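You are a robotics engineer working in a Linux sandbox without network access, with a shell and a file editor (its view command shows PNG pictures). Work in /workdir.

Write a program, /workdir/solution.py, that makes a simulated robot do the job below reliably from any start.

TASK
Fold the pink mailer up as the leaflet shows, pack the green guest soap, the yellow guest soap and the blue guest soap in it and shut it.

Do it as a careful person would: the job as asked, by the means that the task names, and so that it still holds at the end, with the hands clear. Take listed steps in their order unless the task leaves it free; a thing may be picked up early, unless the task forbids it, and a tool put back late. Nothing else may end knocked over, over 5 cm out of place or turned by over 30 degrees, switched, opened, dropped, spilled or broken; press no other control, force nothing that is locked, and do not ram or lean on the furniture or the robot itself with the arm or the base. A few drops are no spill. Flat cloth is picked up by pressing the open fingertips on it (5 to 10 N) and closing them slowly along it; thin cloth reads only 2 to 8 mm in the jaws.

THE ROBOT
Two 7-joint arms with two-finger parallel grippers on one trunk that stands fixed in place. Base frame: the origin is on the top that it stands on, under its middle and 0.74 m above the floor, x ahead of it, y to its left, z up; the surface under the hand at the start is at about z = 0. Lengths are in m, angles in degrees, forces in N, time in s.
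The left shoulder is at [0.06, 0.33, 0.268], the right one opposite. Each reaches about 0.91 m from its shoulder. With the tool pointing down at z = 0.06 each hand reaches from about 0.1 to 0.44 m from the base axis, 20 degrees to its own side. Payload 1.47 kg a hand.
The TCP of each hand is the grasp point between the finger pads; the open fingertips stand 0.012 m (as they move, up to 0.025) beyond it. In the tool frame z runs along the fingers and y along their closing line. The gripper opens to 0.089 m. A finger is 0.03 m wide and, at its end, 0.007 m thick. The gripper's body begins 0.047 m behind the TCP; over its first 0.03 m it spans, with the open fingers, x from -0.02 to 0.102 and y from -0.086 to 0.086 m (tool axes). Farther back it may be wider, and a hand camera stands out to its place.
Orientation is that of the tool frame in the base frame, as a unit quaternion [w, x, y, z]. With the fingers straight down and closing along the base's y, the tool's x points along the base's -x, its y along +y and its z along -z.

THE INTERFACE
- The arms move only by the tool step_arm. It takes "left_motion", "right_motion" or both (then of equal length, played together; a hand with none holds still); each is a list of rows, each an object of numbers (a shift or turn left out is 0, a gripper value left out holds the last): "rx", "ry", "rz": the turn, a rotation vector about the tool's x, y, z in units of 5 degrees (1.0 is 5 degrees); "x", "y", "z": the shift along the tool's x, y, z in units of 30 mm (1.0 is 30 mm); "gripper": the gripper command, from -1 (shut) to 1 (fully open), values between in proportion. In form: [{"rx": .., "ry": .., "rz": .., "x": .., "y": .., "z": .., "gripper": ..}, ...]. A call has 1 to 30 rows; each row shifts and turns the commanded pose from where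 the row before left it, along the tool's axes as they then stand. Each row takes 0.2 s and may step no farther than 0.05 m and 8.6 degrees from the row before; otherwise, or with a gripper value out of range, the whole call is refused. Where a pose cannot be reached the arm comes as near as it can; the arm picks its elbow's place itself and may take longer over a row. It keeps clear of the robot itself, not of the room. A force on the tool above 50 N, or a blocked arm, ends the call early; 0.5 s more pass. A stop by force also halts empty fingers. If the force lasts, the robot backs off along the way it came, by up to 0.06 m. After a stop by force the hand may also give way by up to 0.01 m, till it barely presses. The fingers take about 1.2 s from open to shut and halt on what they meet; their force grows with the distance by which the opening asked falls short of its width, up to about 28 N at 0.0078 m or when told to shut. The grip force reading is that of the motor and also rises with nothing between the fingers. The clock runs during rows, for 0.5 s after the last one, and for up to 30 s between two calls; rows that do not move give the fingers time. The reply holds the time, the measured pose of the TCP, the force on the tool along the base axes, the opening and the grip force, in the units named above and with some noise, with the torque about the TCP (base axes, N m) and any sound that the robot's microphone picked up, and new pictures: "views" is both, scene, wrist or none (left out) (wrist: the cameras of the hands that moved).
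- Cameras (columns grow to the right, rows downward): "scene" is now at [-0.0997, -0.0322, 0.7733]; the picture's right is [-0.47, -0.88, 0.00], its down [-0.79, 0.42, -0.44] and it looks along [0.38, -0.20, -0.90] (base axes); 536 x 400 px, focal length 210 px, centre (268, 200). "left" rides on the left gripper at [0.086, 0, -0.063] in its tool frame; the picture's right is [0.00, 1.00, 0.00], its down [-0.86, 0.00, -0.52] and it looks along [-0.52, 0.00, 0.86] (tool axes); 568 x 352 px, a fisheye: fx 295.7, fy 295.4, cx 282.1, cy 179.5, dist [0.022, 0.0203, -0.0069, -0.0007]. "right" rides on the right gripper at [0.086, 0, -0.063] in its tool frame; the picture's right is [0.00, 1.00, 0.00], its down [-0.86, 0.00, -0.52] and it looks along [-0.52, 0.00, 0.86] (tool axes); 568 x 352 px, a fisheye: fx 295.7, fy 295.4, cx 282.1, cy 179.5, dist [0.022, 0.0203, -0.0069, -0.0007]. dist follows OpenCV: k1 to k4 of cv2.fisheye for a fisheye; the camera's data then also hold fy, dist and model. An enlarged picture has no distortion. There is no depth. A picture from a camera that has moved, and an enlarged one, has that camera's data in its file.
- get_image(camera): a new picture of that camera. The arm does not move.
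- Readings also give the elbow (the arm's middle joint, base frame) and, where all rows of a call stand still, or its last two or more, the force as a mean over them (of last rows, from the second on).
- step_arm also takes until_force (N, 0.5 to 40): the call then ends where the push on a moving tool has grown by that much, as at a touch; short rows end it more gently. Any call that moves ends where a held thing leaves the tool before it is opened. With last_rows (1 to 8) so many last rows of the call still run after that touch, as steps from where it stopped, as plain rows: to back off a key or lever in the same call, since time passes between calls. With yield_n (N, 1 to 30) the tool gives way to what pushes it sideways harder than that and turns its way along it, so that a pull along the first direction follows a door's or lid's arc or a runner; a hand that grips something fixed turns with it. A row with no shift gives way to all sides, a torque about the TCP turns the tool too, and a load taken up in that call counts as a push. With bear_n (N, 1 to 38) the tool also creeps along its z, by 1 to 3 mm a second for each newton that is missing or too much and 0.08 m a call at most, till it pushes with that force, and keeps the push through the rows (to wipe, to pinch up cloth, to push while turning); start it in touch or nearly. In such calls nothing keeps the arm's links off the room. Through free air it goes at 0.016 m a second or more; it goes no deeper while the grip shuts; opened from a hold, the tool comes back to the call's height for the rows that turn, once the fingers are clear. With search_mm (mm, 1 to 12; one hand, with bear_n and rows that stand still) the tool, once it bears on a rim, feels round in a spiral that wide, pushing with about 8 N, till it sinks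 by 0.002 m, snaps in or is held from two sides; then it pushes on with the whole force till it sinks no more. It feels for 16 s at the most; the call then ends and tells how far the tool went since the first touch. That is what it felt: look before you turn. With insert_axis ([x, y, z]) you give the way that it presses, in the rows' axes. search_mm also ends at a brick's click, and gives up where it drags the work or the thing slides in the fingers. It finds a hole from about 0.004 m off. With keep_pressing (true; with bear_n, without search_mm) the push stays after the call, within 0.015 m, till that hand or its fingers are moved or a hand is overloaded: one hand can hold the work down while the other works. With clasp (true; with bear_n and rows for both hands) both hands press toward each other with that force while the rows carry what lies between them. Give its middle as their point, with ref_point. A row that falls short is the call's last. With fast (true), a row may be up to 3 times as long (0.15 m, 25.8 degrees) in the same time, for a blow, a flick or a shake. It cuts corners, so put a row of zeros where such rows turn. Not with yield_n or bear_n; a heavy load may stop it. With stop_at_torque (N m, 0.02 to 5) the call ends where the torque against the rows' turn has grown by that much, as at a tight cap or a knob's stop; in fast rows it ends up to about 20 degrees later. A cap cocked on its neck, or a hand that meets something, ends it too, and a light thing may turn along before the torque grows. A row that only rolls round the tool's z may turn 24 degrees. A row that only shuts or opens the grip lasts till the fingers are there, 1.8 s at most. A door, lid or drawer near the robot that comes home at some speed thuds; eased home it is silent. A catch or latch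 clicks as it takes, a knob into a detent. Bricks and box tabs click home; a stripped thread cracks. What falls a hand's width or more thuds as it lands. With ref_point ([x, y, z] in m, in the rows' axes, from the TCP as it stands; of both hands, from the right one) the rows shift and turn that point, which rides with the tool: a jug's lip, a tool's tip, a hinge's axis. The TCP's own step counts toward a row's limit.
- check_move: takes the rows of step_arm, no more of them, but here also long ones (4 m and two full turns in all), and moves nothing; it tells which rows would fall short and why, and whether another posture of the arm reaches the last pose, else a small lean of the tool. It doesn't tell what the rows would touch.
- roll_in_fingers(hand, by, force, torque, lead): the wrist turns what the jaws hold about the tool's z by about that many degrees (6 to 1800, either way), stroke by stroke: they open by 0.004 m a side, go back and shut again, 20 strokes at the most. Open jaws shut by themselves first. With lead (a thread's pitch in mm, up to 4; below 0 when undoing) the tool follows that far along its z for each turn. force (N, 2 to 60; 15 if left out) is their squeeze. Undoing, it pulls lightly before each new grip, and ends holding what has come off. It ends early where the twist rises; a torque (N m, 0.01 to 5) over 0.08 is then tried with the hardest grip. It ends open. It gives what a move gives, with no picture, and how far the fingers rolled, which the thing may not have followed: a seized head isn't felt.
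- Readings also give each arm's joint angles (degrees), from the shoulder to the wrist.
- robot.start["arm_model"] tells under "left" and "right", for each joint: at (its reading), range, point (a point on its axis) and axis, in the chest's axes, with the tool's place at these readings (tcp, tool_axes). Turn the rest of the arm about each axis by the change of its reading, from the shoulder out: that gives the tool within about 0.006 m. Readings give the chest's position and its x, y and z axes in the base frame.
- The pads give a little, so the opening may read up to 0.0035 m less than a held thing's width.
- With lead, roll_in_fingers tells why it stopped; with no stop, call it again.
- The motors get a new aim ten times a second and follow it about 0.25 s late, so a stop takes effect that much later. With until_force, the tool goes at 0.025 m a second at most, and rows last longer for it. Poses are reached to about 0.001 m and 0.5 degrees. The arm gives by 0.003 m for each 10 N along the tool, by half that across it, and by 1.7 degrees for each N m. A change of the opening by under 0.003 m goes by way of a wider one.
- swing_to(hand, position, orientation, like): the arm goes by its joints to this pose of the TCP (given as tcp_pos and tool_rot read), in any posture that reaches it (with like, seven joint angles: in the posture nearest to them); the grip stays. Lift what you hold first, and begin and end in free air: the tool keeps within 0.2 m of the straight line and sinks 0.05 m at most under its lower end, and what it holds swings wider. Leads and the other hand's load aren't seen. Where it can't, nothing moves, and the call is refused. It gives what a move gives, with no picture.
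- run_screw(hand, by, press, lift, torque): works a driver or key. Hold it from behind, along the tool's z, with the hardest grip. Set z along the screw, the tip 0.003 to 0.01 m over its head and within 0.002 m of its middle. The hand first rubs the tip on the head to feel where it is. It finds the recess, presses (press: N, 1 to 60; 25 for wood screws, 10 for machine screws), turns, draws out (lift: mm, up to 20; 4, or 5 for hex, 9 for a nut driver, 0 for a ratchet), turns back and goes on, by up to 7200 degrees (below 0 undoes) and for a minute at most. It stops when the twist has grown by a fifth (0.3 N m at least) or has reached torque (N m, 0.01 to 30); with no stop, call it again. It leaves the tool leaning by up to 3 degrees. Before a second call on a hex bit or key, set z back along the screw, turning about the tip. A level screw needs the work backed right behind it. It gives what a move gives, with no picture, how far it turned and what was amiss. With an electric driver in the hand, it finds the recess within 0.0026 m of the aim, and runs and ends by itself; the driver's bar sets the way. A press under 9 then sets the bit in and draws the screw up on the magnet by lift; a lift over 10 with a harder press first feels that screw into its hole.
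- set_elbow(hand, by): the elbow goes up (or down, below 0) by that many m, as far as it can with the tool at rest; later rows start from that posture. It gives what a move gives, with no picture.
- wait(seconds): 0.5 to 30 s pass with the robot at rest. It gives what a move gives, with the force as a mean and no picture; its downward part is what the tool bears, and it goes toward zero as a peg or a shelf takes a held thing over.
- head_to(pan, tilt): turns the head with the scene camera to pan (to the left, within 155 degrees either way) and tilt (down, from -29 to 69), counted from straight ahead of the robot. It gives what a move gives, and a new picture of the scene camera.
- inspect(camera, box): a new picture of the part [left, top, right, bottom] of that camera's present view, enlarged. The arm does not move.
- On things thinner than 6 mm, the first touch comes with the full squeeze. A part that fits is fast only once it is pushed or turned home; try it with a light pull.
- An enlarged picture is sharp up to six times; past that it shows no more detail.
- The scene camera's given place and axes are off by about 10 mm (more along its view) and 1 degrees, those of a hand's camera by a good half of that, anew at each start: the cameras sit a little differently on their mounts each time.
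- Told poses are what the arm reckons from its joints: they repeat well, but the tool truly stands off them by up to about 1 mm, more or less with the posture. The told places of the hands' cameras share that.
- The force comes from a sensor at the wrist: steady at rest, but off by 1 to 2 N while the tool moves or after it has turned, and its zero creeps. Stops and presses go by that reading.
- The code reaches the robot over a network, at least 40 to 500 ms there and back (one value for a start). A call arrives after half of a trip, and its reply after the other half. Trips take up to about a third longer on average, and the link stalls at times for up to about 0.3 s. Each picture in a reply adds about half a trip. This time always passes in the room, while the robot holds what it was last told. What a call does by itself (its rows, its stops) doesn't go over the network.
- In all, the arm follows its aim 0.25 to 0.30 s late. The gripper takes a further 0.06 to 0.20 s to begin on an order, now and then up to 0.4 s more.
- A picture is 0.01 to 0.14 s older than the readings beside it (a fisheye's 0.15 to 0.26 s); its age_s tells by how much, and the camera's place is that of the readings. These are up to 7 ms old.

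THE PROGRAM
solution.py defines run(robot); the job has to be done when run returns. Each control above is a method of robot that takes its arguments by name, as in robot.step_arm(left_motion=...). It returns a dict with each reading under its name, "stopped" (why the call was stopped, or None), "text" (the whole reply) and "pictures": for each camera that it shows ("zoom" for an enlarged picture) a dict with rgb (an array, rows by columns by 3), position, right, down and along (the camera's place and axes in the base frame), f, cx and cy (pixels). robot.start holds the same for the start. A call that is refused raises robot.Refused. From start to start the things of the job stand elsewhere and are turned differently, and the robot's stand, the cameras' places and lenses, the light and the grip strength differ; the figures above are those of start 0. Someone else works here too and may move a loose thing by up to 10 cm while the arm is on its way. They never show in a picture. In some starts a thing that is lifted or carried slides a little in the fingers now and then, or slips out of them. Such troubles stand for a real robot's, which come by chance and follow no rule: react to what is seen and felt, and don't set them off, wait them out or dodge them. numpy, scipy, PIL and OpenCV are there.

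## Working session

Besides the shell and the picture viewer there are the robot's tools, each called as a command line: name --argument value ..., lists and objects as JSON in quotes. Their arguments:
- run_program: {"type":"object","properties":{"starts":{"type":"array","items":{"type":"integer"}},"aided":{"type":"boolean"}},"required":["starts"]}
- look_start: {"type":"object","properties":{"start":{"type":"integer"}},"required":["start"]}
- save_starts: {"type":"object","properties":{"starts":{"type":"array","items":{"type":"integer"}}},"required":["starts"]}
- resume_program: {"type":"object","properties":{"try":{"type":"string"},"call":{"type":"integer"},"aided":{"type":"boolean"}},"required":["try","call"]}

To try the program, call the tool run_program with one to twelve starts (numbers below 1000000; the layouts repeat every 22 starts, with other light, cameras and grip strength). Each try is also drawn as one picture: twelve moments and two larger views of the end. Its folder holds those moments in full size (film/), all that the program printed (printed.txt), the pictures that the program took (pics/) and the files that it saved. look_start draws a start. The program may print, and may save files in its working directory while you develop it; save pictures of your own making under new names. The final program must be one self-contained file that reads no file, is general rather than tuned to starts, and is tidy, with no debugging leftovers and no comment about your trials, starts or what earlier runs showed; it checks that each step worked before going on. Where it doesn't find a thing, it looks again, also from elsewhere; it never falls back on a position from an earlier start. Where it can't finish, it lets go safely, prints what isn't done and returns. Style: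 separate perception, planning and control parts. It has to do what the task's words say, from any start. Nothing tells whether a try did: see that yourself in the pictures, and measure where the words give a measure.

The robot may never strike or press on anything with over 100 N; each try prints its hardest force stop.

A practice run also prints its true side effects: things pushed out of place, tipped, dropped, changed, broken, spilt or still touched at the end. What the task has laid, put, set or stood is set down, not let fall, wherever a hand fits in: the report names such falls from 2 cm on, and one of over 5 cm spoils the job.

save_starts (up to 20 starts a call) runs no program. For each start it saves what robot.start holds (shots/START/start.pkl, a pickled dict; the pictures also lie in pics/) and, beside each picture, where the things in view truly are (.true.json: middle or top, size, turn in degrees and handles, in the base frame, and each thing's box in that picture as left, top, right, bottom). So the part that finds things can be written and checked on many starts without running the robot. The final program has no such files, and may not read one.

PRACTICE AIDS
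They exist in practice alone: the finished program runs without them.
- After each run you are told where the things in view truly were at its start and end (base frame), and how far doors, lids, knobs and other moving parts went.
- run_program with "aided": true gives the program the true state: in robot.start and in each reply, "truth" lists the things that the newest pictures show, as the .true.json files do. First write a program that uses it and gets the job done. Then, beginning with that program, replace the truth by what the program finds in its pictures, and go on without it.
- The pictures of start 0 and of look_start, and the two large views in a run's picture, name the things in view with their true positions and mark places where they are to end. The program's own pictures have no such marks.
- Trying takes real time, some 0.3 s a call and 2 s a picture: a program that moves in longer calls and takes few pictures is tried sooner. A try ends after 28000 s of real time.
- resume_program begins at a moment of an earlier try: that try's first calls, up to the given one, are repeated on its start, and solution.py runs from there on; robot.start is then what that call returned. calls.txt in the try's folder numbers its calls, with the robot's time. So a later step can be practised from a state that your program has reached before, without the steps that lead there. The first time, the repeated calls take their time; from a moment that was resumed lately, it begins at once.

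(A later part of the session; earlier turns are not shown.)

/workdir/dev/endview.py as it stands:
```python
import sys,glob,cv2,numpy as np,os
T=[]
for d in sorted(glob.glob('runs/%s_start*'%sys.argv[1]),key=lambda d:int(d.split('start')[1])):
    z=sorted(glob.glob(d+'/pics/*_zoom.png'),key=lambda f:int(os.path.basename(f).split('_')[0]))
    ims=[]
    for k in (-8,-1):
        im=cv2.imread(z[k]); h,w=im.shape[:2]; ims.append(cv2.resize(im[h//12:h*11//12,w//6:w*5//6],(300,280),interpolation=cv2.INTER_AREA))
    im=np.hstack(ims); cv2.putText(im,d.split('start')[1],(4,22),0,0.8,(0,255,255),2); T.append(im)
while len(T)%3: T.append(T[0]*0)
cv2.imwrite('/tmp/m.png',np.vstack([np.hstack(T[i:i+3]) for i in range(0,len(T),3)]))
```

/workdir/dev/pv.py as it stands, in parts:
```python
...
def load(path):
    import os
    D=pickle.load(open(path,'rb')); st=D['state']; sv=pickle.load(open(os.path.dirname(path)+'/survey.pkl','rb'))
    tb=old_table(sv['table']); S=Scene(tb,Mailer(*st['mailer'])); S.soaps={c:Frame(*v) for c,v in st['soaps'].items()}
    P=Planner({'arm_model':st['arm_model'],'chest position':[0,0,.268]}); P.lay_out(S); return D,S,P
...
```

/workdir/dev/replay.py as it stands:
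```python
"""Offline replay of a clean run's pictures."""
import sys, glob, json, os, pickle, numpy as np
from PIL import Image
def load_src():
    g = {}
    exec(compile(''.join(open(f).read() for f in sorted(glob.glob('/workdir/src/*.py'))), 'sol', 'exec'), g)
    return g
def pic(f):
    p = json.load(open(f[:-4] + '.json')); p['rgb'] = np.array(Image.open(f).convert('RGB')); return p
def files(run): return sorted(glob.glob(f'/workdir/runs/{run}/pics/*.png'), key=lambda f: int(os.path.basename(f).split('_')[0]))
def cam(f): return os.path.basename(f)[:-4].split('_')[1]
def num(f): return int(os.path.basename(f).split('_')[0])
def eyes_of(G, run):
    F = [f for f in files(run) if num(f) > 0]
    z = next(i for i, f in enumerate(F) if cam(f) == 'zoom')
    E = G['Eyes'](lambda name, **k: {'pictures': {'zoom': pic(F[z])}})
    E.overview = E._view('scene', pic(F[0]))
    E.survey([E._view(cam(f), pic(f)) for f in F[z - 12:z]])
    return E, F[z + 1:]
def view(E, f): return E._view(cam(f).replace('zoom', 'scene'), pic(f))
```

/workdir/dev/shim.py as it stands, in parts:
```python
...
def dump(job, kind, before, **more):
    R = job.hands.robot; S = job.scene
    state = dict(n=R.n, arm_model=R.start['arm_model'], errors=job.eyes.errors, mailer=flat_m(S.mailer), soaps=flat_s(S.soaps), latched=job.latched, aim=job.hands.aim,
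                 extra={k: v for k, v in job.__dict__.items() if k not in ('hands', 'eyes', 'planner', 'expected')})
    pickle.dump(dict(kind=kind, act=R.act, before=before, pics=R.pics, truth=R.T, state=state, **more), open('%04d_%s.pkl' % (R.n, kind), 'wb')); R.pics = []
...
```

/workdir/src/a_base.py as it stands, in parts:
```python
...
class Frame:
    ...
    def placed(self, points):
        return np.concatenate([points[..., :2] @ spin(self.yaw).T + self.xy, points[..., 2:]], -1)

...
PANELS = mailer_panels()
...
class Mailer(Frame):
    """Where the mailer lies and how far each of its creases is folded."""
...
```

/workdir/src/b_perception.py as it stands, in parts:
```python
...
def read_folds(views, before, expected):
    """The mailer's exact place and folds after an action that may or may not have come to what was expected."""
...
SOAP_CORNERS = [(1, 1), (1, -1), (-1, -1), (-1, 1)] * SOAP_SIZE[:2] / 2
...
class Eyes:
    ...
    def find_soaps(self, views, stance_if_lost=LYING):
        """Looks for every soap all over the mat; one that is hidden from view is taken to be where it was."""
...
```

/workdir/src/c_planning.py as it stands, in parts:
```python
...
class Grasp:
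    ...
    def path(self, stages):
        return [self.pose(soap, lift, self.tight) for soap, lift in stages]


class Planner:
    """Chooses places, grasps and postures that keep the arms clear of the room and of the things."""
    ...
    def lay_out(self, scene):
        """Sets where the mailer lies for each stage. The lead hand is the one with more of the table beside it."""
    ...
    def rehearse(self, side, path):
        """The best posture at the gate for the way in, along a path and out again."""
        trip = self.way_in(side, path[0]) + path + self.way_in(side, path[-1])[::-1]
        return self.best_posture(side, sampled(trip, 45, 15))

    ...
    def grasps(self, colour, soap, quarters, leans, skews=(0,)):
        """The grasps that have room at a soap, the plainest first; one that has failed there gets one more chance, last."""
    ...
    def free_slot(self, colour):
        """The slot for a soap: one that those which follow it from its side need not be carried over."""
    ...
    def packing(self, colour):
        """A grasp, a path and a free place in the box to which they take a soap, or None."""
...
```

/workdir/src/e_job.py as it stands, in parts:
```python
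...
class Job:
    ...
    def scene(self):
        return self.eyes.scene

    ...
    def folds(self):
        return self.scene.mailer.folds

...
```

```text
truly, at the start (base frame, m): pink mailer middle [0.134, 0.133, 0.002], turned -98.0 degrees; green guest soap middle [0.178, 0.525, 0.01], turned -72.0 degrees; pink mailer inside top [0.138, 0.132, 0.003], turned -98.0 degrees; yellow guest soap middle [0.289, 0.392, 0.01], turned 166.0 degrees; blue guest soap middle [0.284, -0.109, 0.01], turned 164.0 degrees; mailer leaflet middle [0.494, 0.103, 0.133], turned -91.0 degrees; pink mailer tuck flap middle [0.36, 0.102, 0.002], turned to -0.0 degrees (shut 90.0, open 0.0); pink mailer lid middle [0.287, 0.112, 0.002], turned to -0.0 degrees (shut 90.0, open 0.0); pink mailer right lid wing middle [0.273, 0.002, 0.002], turned to 0.0 degrees (shut 90.0, open 0.0); pink mailer left lid wing middle [0.303, 0.222, 0.002], turned to 0.0 degrees (shut 90.0, open 0.0); pink mailer back wall middle [0.212, 0.122, 0.002], turned to -0.0 degrees (shut 90.0, open 0.0); pink mailer right back ear middle [0.194, 0.001, 0.002], turned to 0.0 degrees (shut 90.0, open 0.0); pink mailer left back ear middle [0.227, 0.244, 0.002], turned to 0.0 degrees (shut 90.0, open 0.0); pink mailer right outer wall middle [0.117, 0.004, 0.002], turned to -0.0 degrees (shut 90.0, open 0.0); pink mailer right wall top middle [0.113, -0.026, 0.002], turned to 0.0 degrees (shut 90.0, open 0.0); pink mailer left outer wall middle [0.152, 0.262, 0.002], turned to -0.0 degrees (shut 90.0, open 0.0)
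truly, at the end (base frame, m): pink mailer middle [0.286, 0.145, 0.002], turned -89.0 degrees; pink mailer left wall top middle [0.285, 0.246, 0.055], turned to 85.6 degrees (shut 90.0, open 0.0); pink mailer lid middle [0.286, 0.145, 0.053], turned to 89.9 degrees (shut 90.0, open 0.0); pink mailer left lid wing middle [0.285, 0.236, 0.034], turned to 95.1 degrees (shut 90.0, open 0.0); pink mailer left inner wall middle [0.285, 0.242, 0.029], turned to 93.6 degrees (shut 90.0, open 0.0); pink mailer left outer wall middle [0.285, 0.249, 0.028], turned to 89.5 degrees (shut 90.0, open 0.0); pink mailer back wall middle [0.337, 0.146, 0.028], turned to 91.4 degrees (shut 90.0, open 0.0); pink mailer tuck flap middle [0.237, 0.145, 0.029], turned to 89.6 degrees (shut 90.0, open 0.0); pink mailer front wall middle [0.234, 0.145, 0.028], turned to 88.0 degrees (shut 90.0, open 0.0); mailer leaflet middle [0.494, 0.103, 0.133], turned -91.0 degrees; pink mailer right wall top middle [0.287, 0.045, 0.055], turned to 86.8 degrees (shut 90.0, open 0.0); pink mailer right lid wing middle [0.287, 0.055, 0.034], turned to 95.2 degrees (shut 90.0, open 0.0); pink mailer right inner wall middle [0.287, 0.049, 0.029], turned to 92.4 degrees (shut 90.0, open 0.0); pink mailer right outer wall middle [0.287, 0.042, 0.028], turned to 89.5 degrees (shut 90.0, open 0.0); pink mailer right front ear middle [0.257, 0.045, 0.027], turned to 89.8 degrees (shut 90.0, open 0.0); coffee soap bar middle [0.378, 0.53, 0.029], turned -92.0 degrees
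truly, parts that move: pink mailer tuck flap turns from 90 (shut) to 0 (open) degrees: -0 at the start, -0.2 to 115.6 on the way, 89.6 at the end; pink mailer lid turns from 90 (shut) to 0 (open) degrees: -0 at the start, -0 to 90.2 on the way, 89.9 at the end; pink mailer right lid wing turns from 90 (shut) to 0 (open) degrees: 0 at the start, 0 to 162.9 on the way, 95.2 at the end; pink mailer left lid wing turns from 90 (shut) to 0 (open) degrees: 0 at the start, 0 to 162.7 on the way, 95.1 at the end; pink mailer back wall turns from 90 (shut) to 0 (open) degrees: -0 at the start, -0 to 147.3 on the way, 91.4 at the end; pink mailer right back ear turns from 90 (shut) to 0 (open) degrees: 0 at the start, -27.1 to 166.2 on the way, 89.4 at the end; pink mailer left back ear turns from 90 (shut) to 0 (open) degrees: 0 at the start, -27.1 to 169 on the way, 89.7 at the end; pink mailer right outer wall turns from 90 (shut) to 0 (open) degrees: -0 at the start, -0 to 90.5 on the way, 89.5 at the end
The mailer is folded, packed and shut.

start 87: the program ran to its end; ended at 2164 s after 845 calls; force stops 0; side effects: none; picture: runs/126_start87/film.png
truly, at the start (base frame, m): pink mailer middle [0.133, 0.114, 0.002], turned -84.0 degrees; green guest soap middle [0.255, 0.354, 0.01], turned 51.0 degrees; pink mailer inside top [0.137, 0.114, 0.003], turned -84.0 degrees; yellow guest soap middle [0.125, 0.482, 0.01], turned 91.0 degrees; blue guest soap middle [0.272, -0.146, 0.01], turned -18.0 degrees; mailer leaflet middle [0.468, 0.23, 0.133], turned -79.0 degrees; pink mailer tuck flap middle [0.359, 0.137, 0.002], turned to -0.0 degrees (shut 90.0, open 0.0); pink mailer right lid wing middle [0.299, 0.019, 0.002], turned to 0.0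 degrees (shut 90.0, open 0.0); pink mailer lid middle [0.287, 0.129, 0.002], turned to -0.0 degrees (shut 90.0, open 0.0); pink mailer right back ear middle [0.222, 0.0, 0.002], turned to 0.0 degrees (shut 90.0, open 0.0); pink mailer back wall middle [0.211, 0.121, 0.002], turned to -0.0 degrees (shut 90.0, open 0.0); pink mailer left lid wing middle [0.276, 0.24, 0.002], turned to 0.0 degrees (shut 90.0, open 0.0); pink mailer right outer wall middle [0.146, -0.016, 0.002], turned to -0.0 degrees (shut 90.0, open 0.0); pink mailer right wall top middle [0.149, -0.045, 0.002], turned to 0.0 degrees (shut 90.0, open 0.0); pink mailer right inner wall middle [0.152, -0.074, 0.002], turned to 0.0 degrees (shut 90.0, open 0.0); pink mailer left back ear middle [0.197, 0.243, 0.002], turned to 0.0 degrees (shut 90.0, open 0.0)
truly, at the end (base frame, m): pink mailer middle [0.286, 0.147, 0.002], turned -89.0 degrees; pink mailer left wall top middle [0.285, 0.247, 0.055], turned to 85.7 degrees (shut 90.0, open 0.0); mailer leaflet middle [0.468, 0.23, 0.133], turned -79.0 degrees; pink mailer lid middle [0.286, 0.147, 0.053], turned to 89.9 degrees (shut 90.0, open 0.0); pink mailer left lid wing middle [0.285, 0.237, 0.034], turned to 95.6 degrees (shut 90.0, open 0.0); pink mailer left inner wall middle [0.285, 0.243, 0.029], turned to 93.5 degrees (shut 90.0, open 0.0); pink mailer left outer wall middle [0.285, 0.25, 0.028], turned to 89.5 degrees (shut 90.0, open 0.0); pink mailer back wall middle [0.337, 0.147, 0.028], turned to 91.4 degrees (shut 90.0, open 0.0); pink mailer tuck flap middle [0.237, 0.146, 0.029], turned to 89.6 degrees (shut 90.0, open 0.0); pink mailer front wall middle [0.234, 0.146, 0.028], turned to 88.2 degrees (shut 90.0, open 0.0); pink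 mailer right wall top middle [0.287, 0.047, 0.055], turned to 86.3 degrees (shut 90.0, open 0.0); pink mailer right lid wing middle [0.287, 0.057, 0.034], turned to 96.1 degrees (shut 90.0, open 0.0); pink mailer right inner wall middle [0.287, 0.05, 0.029], turned to 93.0 degrees (shut 90.0, open 0.0); pink mailer right outer wall middle [0.287, 0.043, 0.028], turned to 89.5 degrees (shut 90.0, open 0.0); pink mailer right front ear middle [0.257, 0.046, 0.027], turned to 89.6 degrees (shut 90.0, open 0.0); coffee soap bar middle [0.378, 0.53, 0.029], turned -92.0 degrees
truly, parts that move: pink mailer tuck flap turns from 90 (shut) to 0 (open) degrees: -0 at the start, -0.2 to 115.4 on the way, 89.6 at the end; pink mailer right lid wing turns from 90 (shut) to 0 (open) degrees: 0 at the start, 0 to 164.4 on the way, 96.1 at the end; pink mailer lid turns from 90 (shut) to 0 (open) degrees: -0 at the start, -0 to 90.3 on the way, 89.9 at the end; pink mailer right back ear turns from 90 (shut) to 0 (open) degrees: 0 at the start, -26.4 to 165.5 on the way, 89.4 at the end; pink mailer back wall turns from 90 (shut) to 0 (open) degrees: -0 at the start, -0 to 147 on the way, 91.4 at the end; pink mailer left lid wing turns from 90 (shut) to 0 (open) degrees: 0 at the start, 0 to 163.8 on the way, 95.6 at the end; pink mailer right outer wall turns from 90 (shut) to 0 (open) degrees: -0 at the start, -0 to 90.8 on the way, 89.5 at the end; pink mailer right wall top turns from 90 (shut) to 0 (open) degrees: 0 at the start, -0.4 to 92.7 on the way, 86.3 at the end
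The mailer is folded, packed and shut.

start 88: the program ran to its end; ended at 2288 s after 883 calls; force stops 0; side effects: none; picture: runs/126_start88/film.png
truly, at the start (base frame, m): pink mailer middle [0.106, -0.16, 0.002], turned -77.0 degrees; green guest soap middle [0.14, 0.206, 0.01], turned 92.0 degrees; pink mailer inside top [0.11, -0.159, 0.003], turned -77.0 degrees; yellow guest soap middle [0.283, 0.079, 0.01], turned 18.0 degrees; blue guest soap middle [0.159, -0.508, 0.01], turned 170.0 degrees; pink mailer tuck flap middle [0.328, -0.11, 0.002], turned to -0.0 degrees (shut 90.0, open 0.0); mailer leaflet middle [0.506, -0.253, 0.133], turned -82.0 degrees; pink mailer lid middle [0.257, -0.126, 0.002], turned to -0.0 degrees (shut 90.0, open 0.0); pink mailer left lid wing middle [0.233, -0.018, 0.002], turned to 0.0 degrees (shut 90.0, open 0.0); pink mailer right inner wall middle [0.147, -0.344, 0.002], turned to 0.0 degrees (shut 90.0, open 0.0); pink mailer right wall top middle [0.141, -0.316, 0.002], turned to 0.0 degrees (shut 90.0, open 0.0); pink mailer right back ear middle [0.207, -0.262, 0.002], turned to 0.0 degrees (shut 90.0, open 0.0); pink mailer right lid wing middle [0.282, -0.234, 0.002], turned to 0.0 degrees (shut 90.0, open 0.0); pink mailer back wall middle [0.182, -0.143, 0.002], turned to -0.0 degrees (shut 90.0, open 0.0); pink mailer left back ear middle [0.154, -0.024, 0.002], turned to 0.0 degrees (shut 90.0, open 0.0); pink mailer right outer wall middle [0.134, -0.287, 0.002], turned to -0.0 degrees (shut 90.0, open 0.0)
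truly, at the end (base frame, m): pink mailer middle [0.288, -0.145, 0.002], turned -90.0 degrees; pink mailer right wall top middle [0.288, -0.246, 0.055], turned to 83.6 degrees (shut 90.0, open 0.0); pink mailer lid middle [0.288, -0.145, 0.054], turned to 89.6 degrees (shut 90.0, open 0.0); pink mailer right lid wing middle [0.288, -0.235, 0.035], turned to 96.9 degrees (shut 90.0, open 0.0); pink mailer right inner wall middle [0.288, -0.242, 0.03], turned to 95.5 degrees (shut 90.0, open 0.0); pink mailer right outer wall middle [0.288, -0.249, 0.028], turned to 89.5 degrees (shut 90.0, open 0.0); coffee soap bar middle [0.378, 0.23, 0.029], turned -92.0 degrees; mailer leaflet middle [0.506, -0.253, 0.133], turned -82.0 degrees; pink mailer back wall middle [0.339, -0.145, 0.028], turned to 91.4 degrees (shut 90.0, open 0.0); pink mailer tuck flap middle [0.239, -0.145, 0.03], turned to 89.9 degrees (shut 90.0, open 0.0); pink mailer front wall middle [0.236, -0.145, 0.028], turned to 88.6 degrees (shut 90.0, open 0.0); pink mailer left wall top middle [0.288, -0.045, 0.055], turned to 86.6 degrees (shut 90.0, open 0.0); pink mailer left lid wing middle [0.288, -0.055, 0.035], turned to 95.3 degrees (shut 90.0, open 0.0); pink mailer left inner wall middle [0.288, -0.049, 0.029], turned to 92.6 degrees (shut 90.0, open 0.0); pink mailer left outer wall middle [0.288, -0.042, 0.028], turned to 89.5 degrees (shut 90.0, open 0.0); pink mailer left front ear middle [0.258, -0.045, 0.027], turned to 89.8 degrees (shut 90.0, open 0.0)
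truly, parts that move: pink mailer tuck flap turns from 90 (shut) to 0 (open) degrees: -0 at the start, -0.4 to 115.7 on the way, 89.9 at the end; pink mailer lid turns from 90 (shut) to 0 (open) degrees: -0 at the start, -0 to 89.9 on the way, 89.6 at the end; pink mailer left lid wing turns from 90 (shut) to 0 (open) degrees: 0 at the start, 0 to 162.9 on the way, 95.3 at the end; pink mailer right inner wall turns from 90 (shut) to 0 (open) degrees: 0 at the start, 0 to 108 on the way, 95.5 at the end; pink mailer right wall top turns from 90 (shut) to 0 (open) degrees: 0 at the start, 0 to 97.4 on the way, 83.6 at the end; pink mailer right back ear turns from 90 (shut) to 0 (open) degrees: 0 at the start, -12.5 to 169.6 on the way, 89.8 at the end; pink mailer right lid wing turns from 90 (shut) to 0 (open) degrees: 0 at the start, 0 to 165.2 on the way, 96.9 at the end; pink mailer back wall turns from 90 (shut) to 0 (open) degrees: -0 at the start, -0 to 147 on the way, 91.4 at the end
park one: stopped in row 20 (left hand): the held thing left the tool; the commanded pose is now the measured one
pack one: stopped in row 10 (right hand): the held thing left the tool; the commanded pose is now the measured one
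The mailer is folded, packed and shut.

start 89: the program ran to its end; ended at 2291 s after 916 calls; force stops 0; side effects: none; picture: runs/126_start89/film.png
truly, at the start (base frame, m): pink mailer middle [0.142, -0.131, 0.002], turned -84.0 degrees; green guest soap middle [0.297, 0.123, 0.01], turned 48.0 degrees; pink mailer inside top [0.146, -0.131, 0.003], turned -84.0 degrees; yellow guest soap middle [0.017, 0.218, 0.01], turned 141.0 degrees; blue guest soap middle [0.25, -0.337, 0.01], turned -127.0 degrees; mailer leaflet middle [0.519, -0.049, 0.133], turned -94.0 degrees; pink mailer left lid wing middle [0.286, -0.006, 0.002], turned to 0.0 degrees (shut 90.0, open 0.0); pink mailer tuck flap middle [0.369, -0.109, 0.002], turned to -0.0 degrees (shut 90.0, open 0.0); coffee soap bar middle [0.378, 0.28, 0.029], turned -92.0 degrees; pink mailer lid middle [0.296, -0.116, 0.002], turned to -0.0 degrees (shut 90.0, open 0.0); pink mailer left back ear middle [0.207, -0.002, 0.002], turned to 0.0 degrees (shut 90.0, open 0.0); pink mailer right lid wing middle [0.308, -0.227, 0.002], turned to 0.0 degrees (shut 90.0, open 0.0); pink mailer back wall middle [0.22, -0.124, 0.002], turned to -0.0 degrees (shut 90.0, open 0.0); pink mailer right back ear middle [0.231, -0.246, 0.002], turned to 0.0 degrees (shut 90.0, open 0.0); pink mailer left wall top middle [0.127, 0.028, 0.002], turned to -0.0 degrees (shut 90.0, open 0.0); pink mailer left outer wall middle [0.13, -0.002, 0.002], turned to -0.0 degrees (shut 90.0, open 0.0)
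truly, at the end (base frame, m): pink mailer middle [0.287, -0.148, 0.002], turned -90.0 degrees; pink mailer right wall top middle [0.287, -0.248, 0.055], turned to 82.8 degrees (shut 90.0, open 0.0); pink mailer lid middle [0.287, -0.148, 0.054], turned to 89.3 degrees (shut 90.0, open 0.0); pink mailer right lid wing middle [0.286, -0.238, 0.035], turned to 95.3 degrees (shut 90.0, open 0.0); pink mailer right inner wall middle [0.287, -0.244, 0.03], turned to 96.4 degrees (shut 90.0, open 0.0); pink mailer right outer wall middle [0.287, -0.252, 0.028], turned to 89.5 degrees (shut 90.0, open 0.0); coffee soap bar middle [0.378, 0.28, 0.029], turned -92.0 degrees; pink mailer back wall middle [0.337, -0.148, 0.028], turned to 91.4 degrees (shut 90.0, open 0.0); pink mailer tuck flap middle [0.238, -0.148, 0.03], turned to 90.3 degrees (shut 90.0, open 0.0); pink mailer front wall middle [0.235, -0.148, 0.028], turned to 89.0 degrees (shut 90.0, open 0.0); pink mailer left wall top middle [0.286, -0.048, 0.055], turned to 86.4 degrees (shut 90.0, open 0.0); pink mailer left lid wing middle [0.286, -0.058, 0.035], turned to 95.2 degrees (shut 90.0, open 0.0); pink mailer left inner wall middle [0.286, -0.052, 0.029], turned to 92.8 degrees (shut 90.0, open 0.0); pink mailer left outer wall middle [0.286, -0.044, 0.028], turned to 89.5 degrees (shut 90.0, open 0.0); pink mailer left front ear middle [0.257, -0.048, 0.027], turned to 89.9 degrees (shut 90.0, open 0.0); mailer leaflet middle [0.519, -0.049, 0.133], turned -94.0 degrees
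truly, parts that move: pink mailer left lid wing turns from 90 (shut) to 0 (open) degrees: 0 at the start, 0 to 162.8 on the way, 95.2 at the end; pink mailer tuck flap turns from 90 (shut) to 0 (open) degrees: -0 at the start, -0.2 to 114.9 on the way, 90.3 at the end; pink mailer lid turns from 90 (shut) to 0 (open) degrees: -0 at the start, -0 to 89.5 on the way, 89.3 at the end; pink mailer left back ear turns from 90 (shut) to 0 (open) degrees: 0 at the start, -24.2 to 166.2 on the way, 89.5 at the end; pink mailer right lid wing turns from 90 (shut) to 0 (open) degrees: 0 at the start, 0 to 163.5 on the way, 95.3 at the end; pink mailer back wall turns from 90 (shut) to 0 (open) degrees: -0 at the start, -0 to 146.3 on the way, 91.4 at the end; pink mailer right back ear turns from 90 (shut) to 0 (open) degrees: 0 at the start, -24.2 to 169.7 on the way, 89.4 at the end; pink mailer left wall top turns from 90 (shut) to 0 (open) degrees: -0 at the start, -0.3 to 89.6 on the way, 86.4 at the end
park one: the fingers did not close on the soap
pack one: stopped in row 21 (left hand): the held thing left the tool; the commanded pose is now the measured one
The mailer is folded, packed and shut.
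```

```bash
cd /workdir; (python3 dev/endview.py 126 > /tmp/ev.txt 2>&1 &); cat > /tmp/r82.py <<'E'
import sys; sys.path.insert(0,'dev')
from replay import *
import cv2
np.set_printoptions(suppress=True, precision=1, linewidth=200)
G=load_src(); globals().update({k:v for k,v in G.items() if k[0]!='_' and k not in('view','run')})
run=sys.argv[1]; E,_=eyes_of(G,run)
F=[f for f in files(run) if num(f)>0]; calls=[l.split() for l in open(f'runs/{run}/calls.txt') if l[0].isdigit()]
by={int(c[0]):f for c,f in zip([c for c in calls if c[3] in('get_image','inspect','head_to')],F)}
fs=lambda:{c[0]:np.r_[s.xy,s.yaw].round().astype(int).tolist() for c,s in E.scene.soaps.items()}
print('survey',fs())
looks=[n for n in by if cam(by[n])=='zoom'][1:]; print(looks)
for n in looks[1:5]+looks[-16:-10:2]:
    E.find_soaps([view(E,by[k]) for k in (n-3,n-2,n)]); print(n,fs())
pickle.dump((E.scene.table.__dict__,fs()),open(f'/tmp/{run}.pkl','wb'))
T=E.scene.table; im=np.dstack([np.uint8((T.to_thing<0)*255),np.uint8((T.inset>0)*90),np.uint8((T.to_thing<65)*120)])
for s in E.scene.soaps.values(): cv2.polylines(im,[np.int32((s.placed(SOAP_CORNERS)-T.CORNER)/4)[:,::-1].copy()],True,(255,255,255))
a=cv2.resize(im[60:240,130:414][::-1,::-1],None,fx=2,fy=2,interpolation=0)[:352]
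cv2.imwrite('/tmp/a.png',np.hstack([pic(by[looks[-1]-3])['rgb'],a])[...,::-1])
E
OMP_NUM_THREADS=1 python3 /tmp/r82.py 126_start82
```

```text
survey {'g': [342, 170, 46], 'y': [183, 256, 5], 'b': [216, -326, 120]}
[29, 51, 73, 95, 119, 150, 173, 200, 219, 247, 274, 293, 321, 355, 379, 407, 440, 459, 490, 516, 548, 572, 591, 617, 640, 663, 686, 709, 732, 756, 780, 803, 826, 849, 872, 897, 920]
51 {'g': [301, 393, 15], 'y': [182, 256, 4], 'b': [216, -325, 120]}
73 {'g': [301, 394, 195], 'y': [209, 434, 34], 'b': [216, -325, 119]}
95 {'g': [301, 394, 15], 'y': [209, 434, 34], 'b': [226, -390, -20]}
119 {'g': [301, 394, 16], 'y': [208, 434, 34], 'b': [226, -390, -21]}
572 {'g': [301, 394, 195], 'y': [209, 433, 33], 'b': [278, -1, -1]}
617 {'g': [302, 394, 196], 'y': [279, -91, 179], 'b': [278, -148, 0]}
663 {'g': [304, 394, 16], 'y': [279, -91, -1], 'b': [278, -148, 179]}
```

View /tmp/a.png

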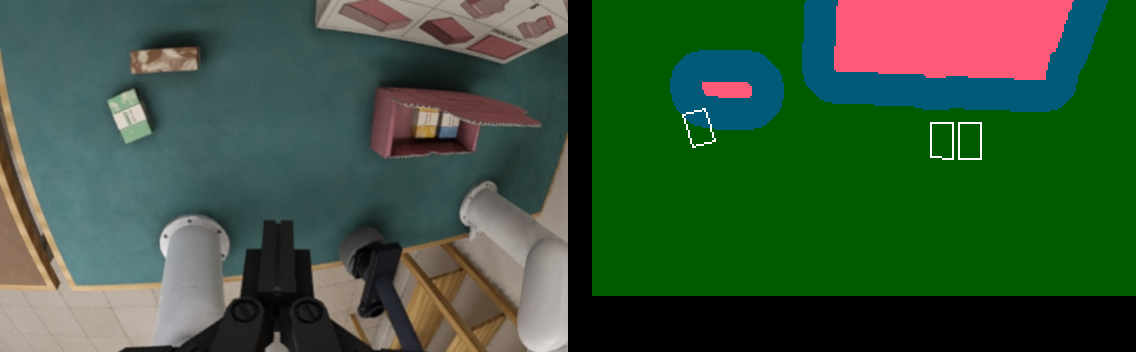

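```bash
cd /workdir && cat > /tmp/p82.py <<'E'
import sys,time; sys.path.insert(0,'dev')
from replay import *
np.set_printoptions(suppress=True, precision=1, linewidth=200)
G=load_src(); globals().update({k:v for k,v in G.items() if k[0]!='_' and k not in('view','run')})
run='126_start82'; E,_=eyes_of(G,run)
F=[f for f in files(run) if num(f)>0]; calls=[l.split() for l in open(f'runs/{run}/calls.txt') if l[0].isdigit()]
by={int(c[0]):f for c,f in zip([c for c in calls if c[3] in('get_image','inspect','head_to')],F)}
fs=lambda:{c[0]:np.r_[s.xy,s.yaw].round().astype(int).tolist() for c,s in E.scene.soaps.items()}
P=Planner(pickle.load(open('shots/16/start.pkl','rb'))); P.lay_out(E.scene); print({k:v.xy for k,v in P.stations.items()},P.low,P.high)
fo=dict(bottom=0,lid=5,back=86,tuck=0,wing=0)
M=Mailer(274,-92,-90,{k:fo.get(k if isinstance(k,str) else k[0],90) for k in PANELS})
_cc=P.can_carry
def cc(side,path,m):
    r=_cc(side,path,m); print('   can_carry',len(path),r,P.rehearse(side,path)); return r
P.can_carry=cc
for n in (617,640,663):
    V=[view(E,by[k]) for k in (n-3,n-2,n)]; E.scene.mailer=M=read_folds(V,M,M); E.find_soaps(V)
    print(n,fs(),M.xy,round(M.yaw,1),{k:round(float(v)) for k,v in M.folds.items() if abs(v-90)>1})
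    t=time.time(); print('  grasps',[g.kind for g in P.grasps('green',E.scene.soaps['green'],(0,2),(15,))],'slot',P.free_slot('green'))
    print('  plan',P.packing('green') is not None,round(time.time()-t,1))
    pickle.dump((E.scene.table.__dict__,fs(),(*M.xy,M.yaw,M.folds)),open(f'/tmp/s82_{n}.pkl','wb'))
E
OMP_NUM_THREADS=1 python3 /tmp/p82.py; cat /tmp/ev.txt
```

```text
{'flat': array([100., -10.]), 'lid': array([ 205., -100.]), 'front': array([255., -15.]), -1: array([275., -90.]), 1: array([275.,  55.]), 'shut': array([ 275., -130.])} [-260. -750.] [590. 646.]
617 {'g': [302, 394, 196], 'y': [279, -91, 179], 'b': [278, -148, 0]} [274.2 -91.1] -90.2 {'bottom': 0, 'front': 91, 'back': 86, 'lid': 7, 'tuck': 0, ('wing', -1): 0, ('wing', 1): 0}
   can_carry 1 False (np.float64(-5.26585940997461), array([  49.5,  -46.8,  -29.1,  143.2,  -21.1,   80.4, -117.7]))
  grasps [] slot -55
   can_carry 1 False (np.float64(-5.26585940997461), array([  49.5,  -46.8,  -29.1,  143.2,  -21.1,   80.4, -117.7]))
  plan False 0.2
640 {'g': [302, 393, 15], 'y': [279, -91, -1], 'b': [278, -148, 0]} [274.2 -91.1] -90.2 {'bottom': 0, 'front': 91, 'back': 83, 'lid': 11, 'tuck': 0, ('wing', -1): 0, ('wing', 1): 0, ('outer', 1): 89}
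   can_carry 1 False (np.float64(-4.8911289433413), array([  49.5,  -46.8,  -29.1,  143.2,  -21.1,   80.4, -117.7]))
  grasps [] slot -55
   can_carry 1 False (np.float64(-4.8911289433413), array([  49.5,  -46.8,  -29.1,  143.2,  -21.1,   80.4, -117.7]))
  plan False 0.1
663 {'g': [304, 394, 16], 'y': [279, -91, -1], 'b': [278, -148, 179]} [274.2 -91. ] -90.2 {'bottom': 0, 'front': 91, 'back': 83, 'lid': 11, 'tuck': 0, ('wing', -1): 0, ('wing', 1): 0, ('outer', 1): 89}
   can_carry 1 False (np.float64(-2.8194504791609916), array([  49.5,  -46.8,  -29.1,  143.2,  -21.1,   80.4, -117.7]))
  grasps [] slot -55
   can_carry 1 False (np.float64(-2.8194504791609916), array([  49.5,  -46.8,  -29.1,  143.2,  -21.1,   80.4, -117.7]))
  plan False 0.2
```

View /tmp/m.png

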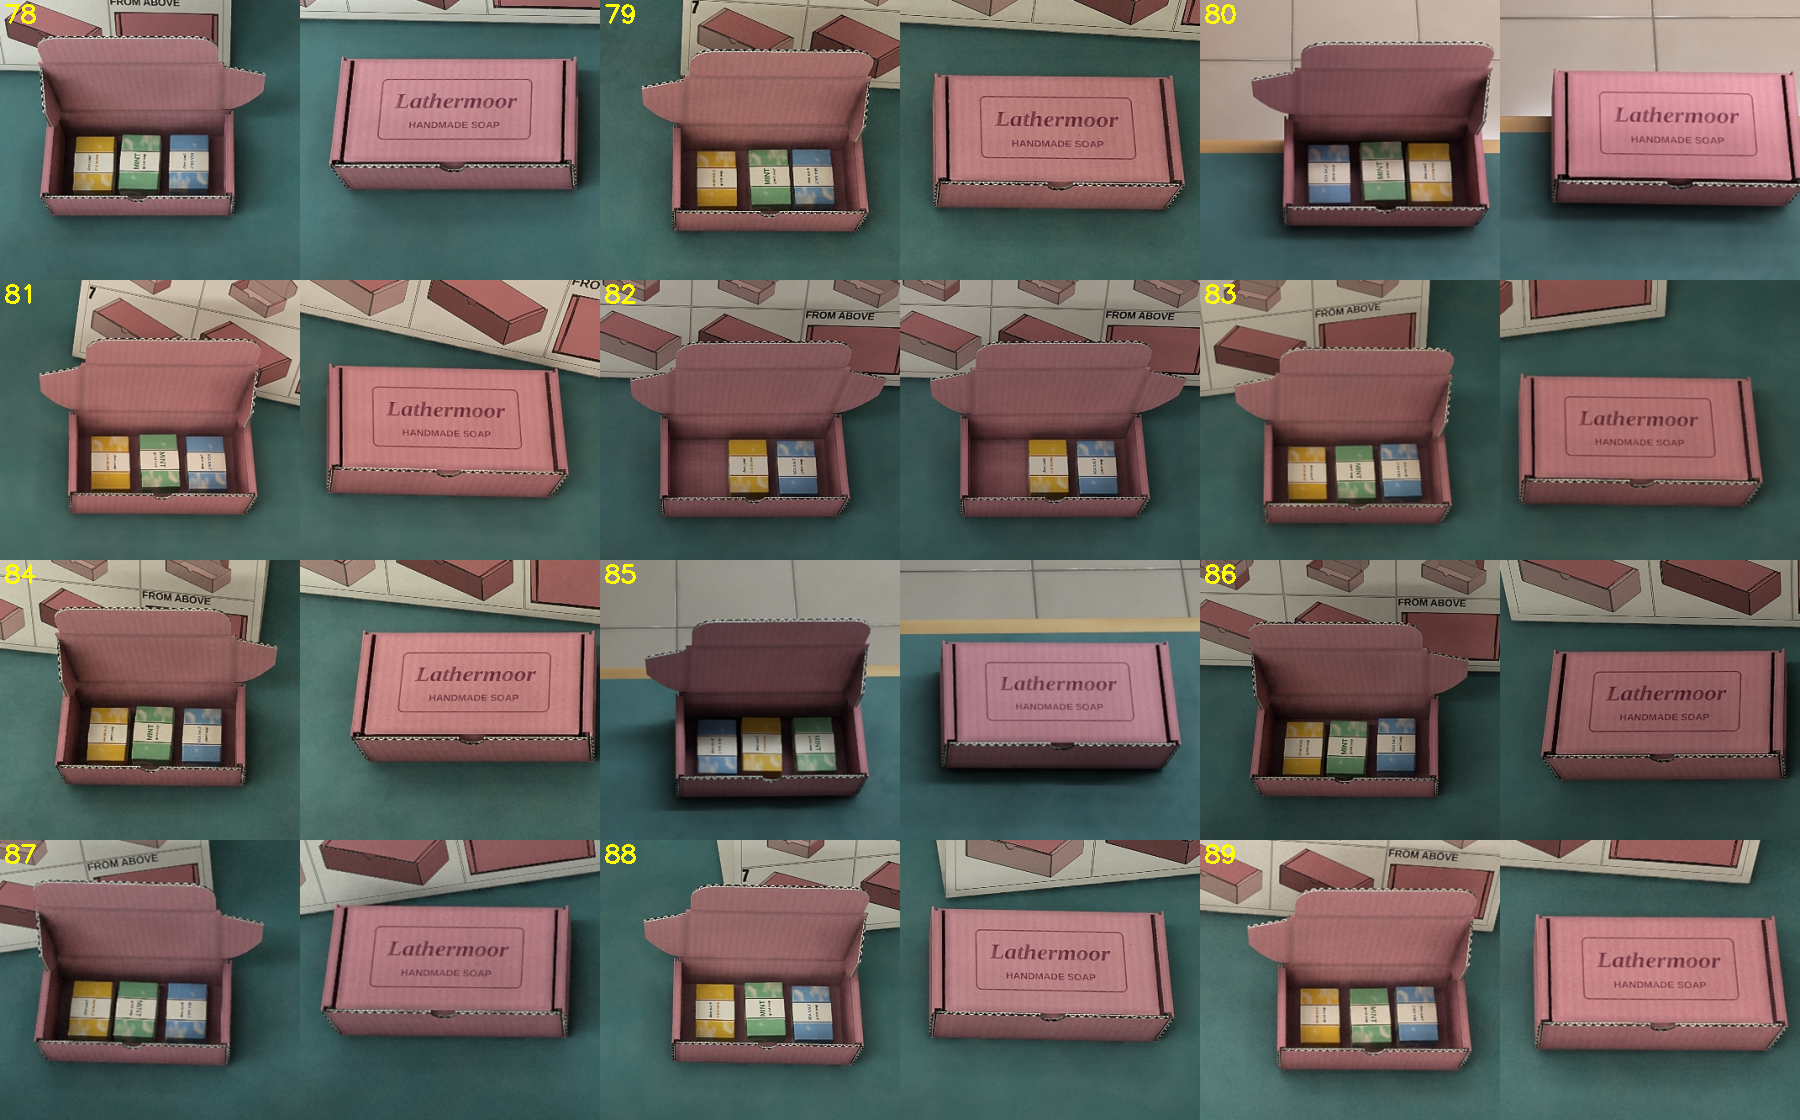

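```bash
cd /workdir && cat src/*.py | diff -q - solution.py; grep -n "def \|^class " src/c_planning.py; cat /tmp/p82.py
```

```text
31:def sweep(start, end, step):
35:def through(*stages):
39:def card_point(folds, panel, X, Y, inward=0):
45:def lid_slope(folds):
49:def tuck_slope(folds):
53:def lid_chord(folds):
58:def side_chord(folds, side):
64:def side_curl(folds, side):
68:def finger_behind(mailer, side, contact, camera, out=0, back=0):
77:def lid_finger(mailer, side, X, radius, slope, drop=0, lean=0):
83:def loosen_lid(mailer, side, bearing_pose):
92:def raise_lid(mailer, side):
94:    def finger(radius, slope):
102:def stand_lid(mailer, side, top):
109:def trim_lid(mailer, side, slope):
118:def overfold_back(mailer, side):
124:class Edge:
127:    def __init__(self, mailer, side, crease, out, along, length, gap):
132:    def pose(self, fold, push, corner=1, below=0, twist=5, roll=0, lean=0):
142:    def pry(self, push, harder, top, rise=7):
151:    def follow(self, folds, pushes):
157:def front_edge(mailer, side):
161:def side_edge(mailer, side):
165:def front_finger(mailer, side, fold, clear, X=70):
171:def fold_front(mailer, side, top, X=70):
177:def leave_front(mailer, side, top):
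182:def ear_finger(mailer, side, wall, fold, clear=0, radius=36, camera=TO_FRONT, out=0, back=0):
189:def fold_back_ear(mailer, side):
191:    def slanted(fold, clear=0):
194:    def upright(fold, clear=0):
204:def fold_front_ear(mailer, side):
205:    def finger(fold, clear=0):
212:def side_grip(mailer, side, X, z, gap):
218:def roll_side(mailer, side):
226:    def finger(fold, bend, clear=0):
237:def roll_curled_side(mailer, side):
239:    def fingers(fold, gap=72, out=0):
247:def pinch_side(mailer, side):
254:def pinch_side_low(mailer, side):
260:def tuck_grip(mailer, side, X, gap, above=0, depth=25, **folds):
266:def tuck_finger(side, mailer, clear):
273:def edge_finger(spot, camera, lean, mailer, clear):
279:def dig_risk(side, path):
287:def finger_path(finger, stages):
292:def slide(mailer, start, goal):
298:def fold_wing(mailer, side):
299:    def finger(fold, clear=0):
309:def fold_tuck(mailer, side):
311:    def finger(more, tuck):
320:def tuck_in(mailer, side):
322:    def fingers(slope, tuck, depth):
333:def lower_lid(mailer, side, slope):
335:    def finger(lid, clear=0):
342:class Grasp:
348:    def __init__(self, side, quarter, lean, skew):
354:    def squared(self, soap):
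357:    def pose(self, soap, lift, gap):
362:    def approach(self, soap):
369:    def path(self, stages):
373:class Planner:
376:    def __init__(self, start):
384:    def lay_out(self, scene):
401:    def leeway(self, side, joints):
412:    def way_in(self, side, pose):
422:    def rehearse(self, side, path):
427:    def best_posture(self, side, poses):
441:    def is_free(self, side, path, margin=4):
446:    def turning_places(self):
452:    def likely_clasps(self, start, goal):
469:    def leans(self, side, spot, stages):
477:    def clasping_fingers(self, spots, stages):
489:    def next_slide(self, station):
495:        def slides_from(start, cost, first):
516:    def in_the_way(self, soap, margin=25):
526:    def _passes(self, colour, grasp, stages, gap):
538:    def nearer_side(self, place):
541:    def can_carry(self, side, path, margin):
548:    def grasps(self, colour, soap, quarters, leans, skews=(0,)):
562:    def route(self, colour, grasp, ending):
566:        def polar(place, lift):
570:        def stage(node):
574:        def is_clear(node):
596:    def free_slot(self, colour):
605:    def packing(self, colour):
619:    def tipping(self, colour, grasp):
630:    def is_handy(self, colour, spot):
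635:    def is_parked(self, colour, spot):
640:    def spots(self, colour, grasp, is_wanted):
656:    def parking(self, colour):
import sys,time; sys.path.insert(0,'dev')
from replay import *
np.set_printoptions(suppress=True, precision=1, linewidth=200)
G=load_src(); globals().update({k:v for k,v in G.items() if k[0]!='_' and k not in('view','run')})
run='126_start82'; E,_=eyes_of(G,run)
F=[f for f in files(run) if num(f)>0]; calls=[l.split() for l in open(f'runs/{run}/calls.txt') if l[0].isdigit()]
by={int(c[0]):f for c,f in zip([c for c in calls if c[3] in('get_image','inspect','head_to')],F)}
fs=lambda:{c[0]:np.r_[s.xy,s.yaw].round().astype(int).tolist() for c,s in E.scene.soaps.items()}
P=Planner(pickle.load(open('shots/16/start.pkl','rb'))); P.lay_out(E.scene); print({k:v.xy for k,v in P.stations.items()},P.low,P.high)
fo=dict(bottom=0,lid=5,back=86,tuck=0,wing=0)
M=Mailer(274,-92,-90,{k:fo.get(k if isinstance(k,str) else k[0],90) for k in PANELS})
_cc=P.can_carry
def cc(side,path,m):
    r=_cc(side,path,m); print('   can_carry',len(path),r,P.rehearse(side,path)); return r
P.can_carry=cc
for n in (617,640,663):
    V=[view(E,by[k]) for k in (n-3,n-2,n)]; E.scene.mailer=M=read_folds(V,M,M); E.find_soaps(V)
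    print(n,fs(),M.xy,round(M.yaw,1),{k:round(float(v)) for k,v in M.folds.items() if abs(v-90)>1})
    t=time.time(); print('  grasps',[g.kind for g in P.grasps('green',E.scene.soaps['green'],(0,2),(15,))],'slot',P.free_slot('green'))
    print('  plan',P.packing('green') is not None,round(time.time()-t,1))
    pickle.dump((E.scene.table.__dict__,fs(),(*M.xy,M.yaw,M.folds)),open(f'/tmp/s82_{n}.pkl','wb'))
```

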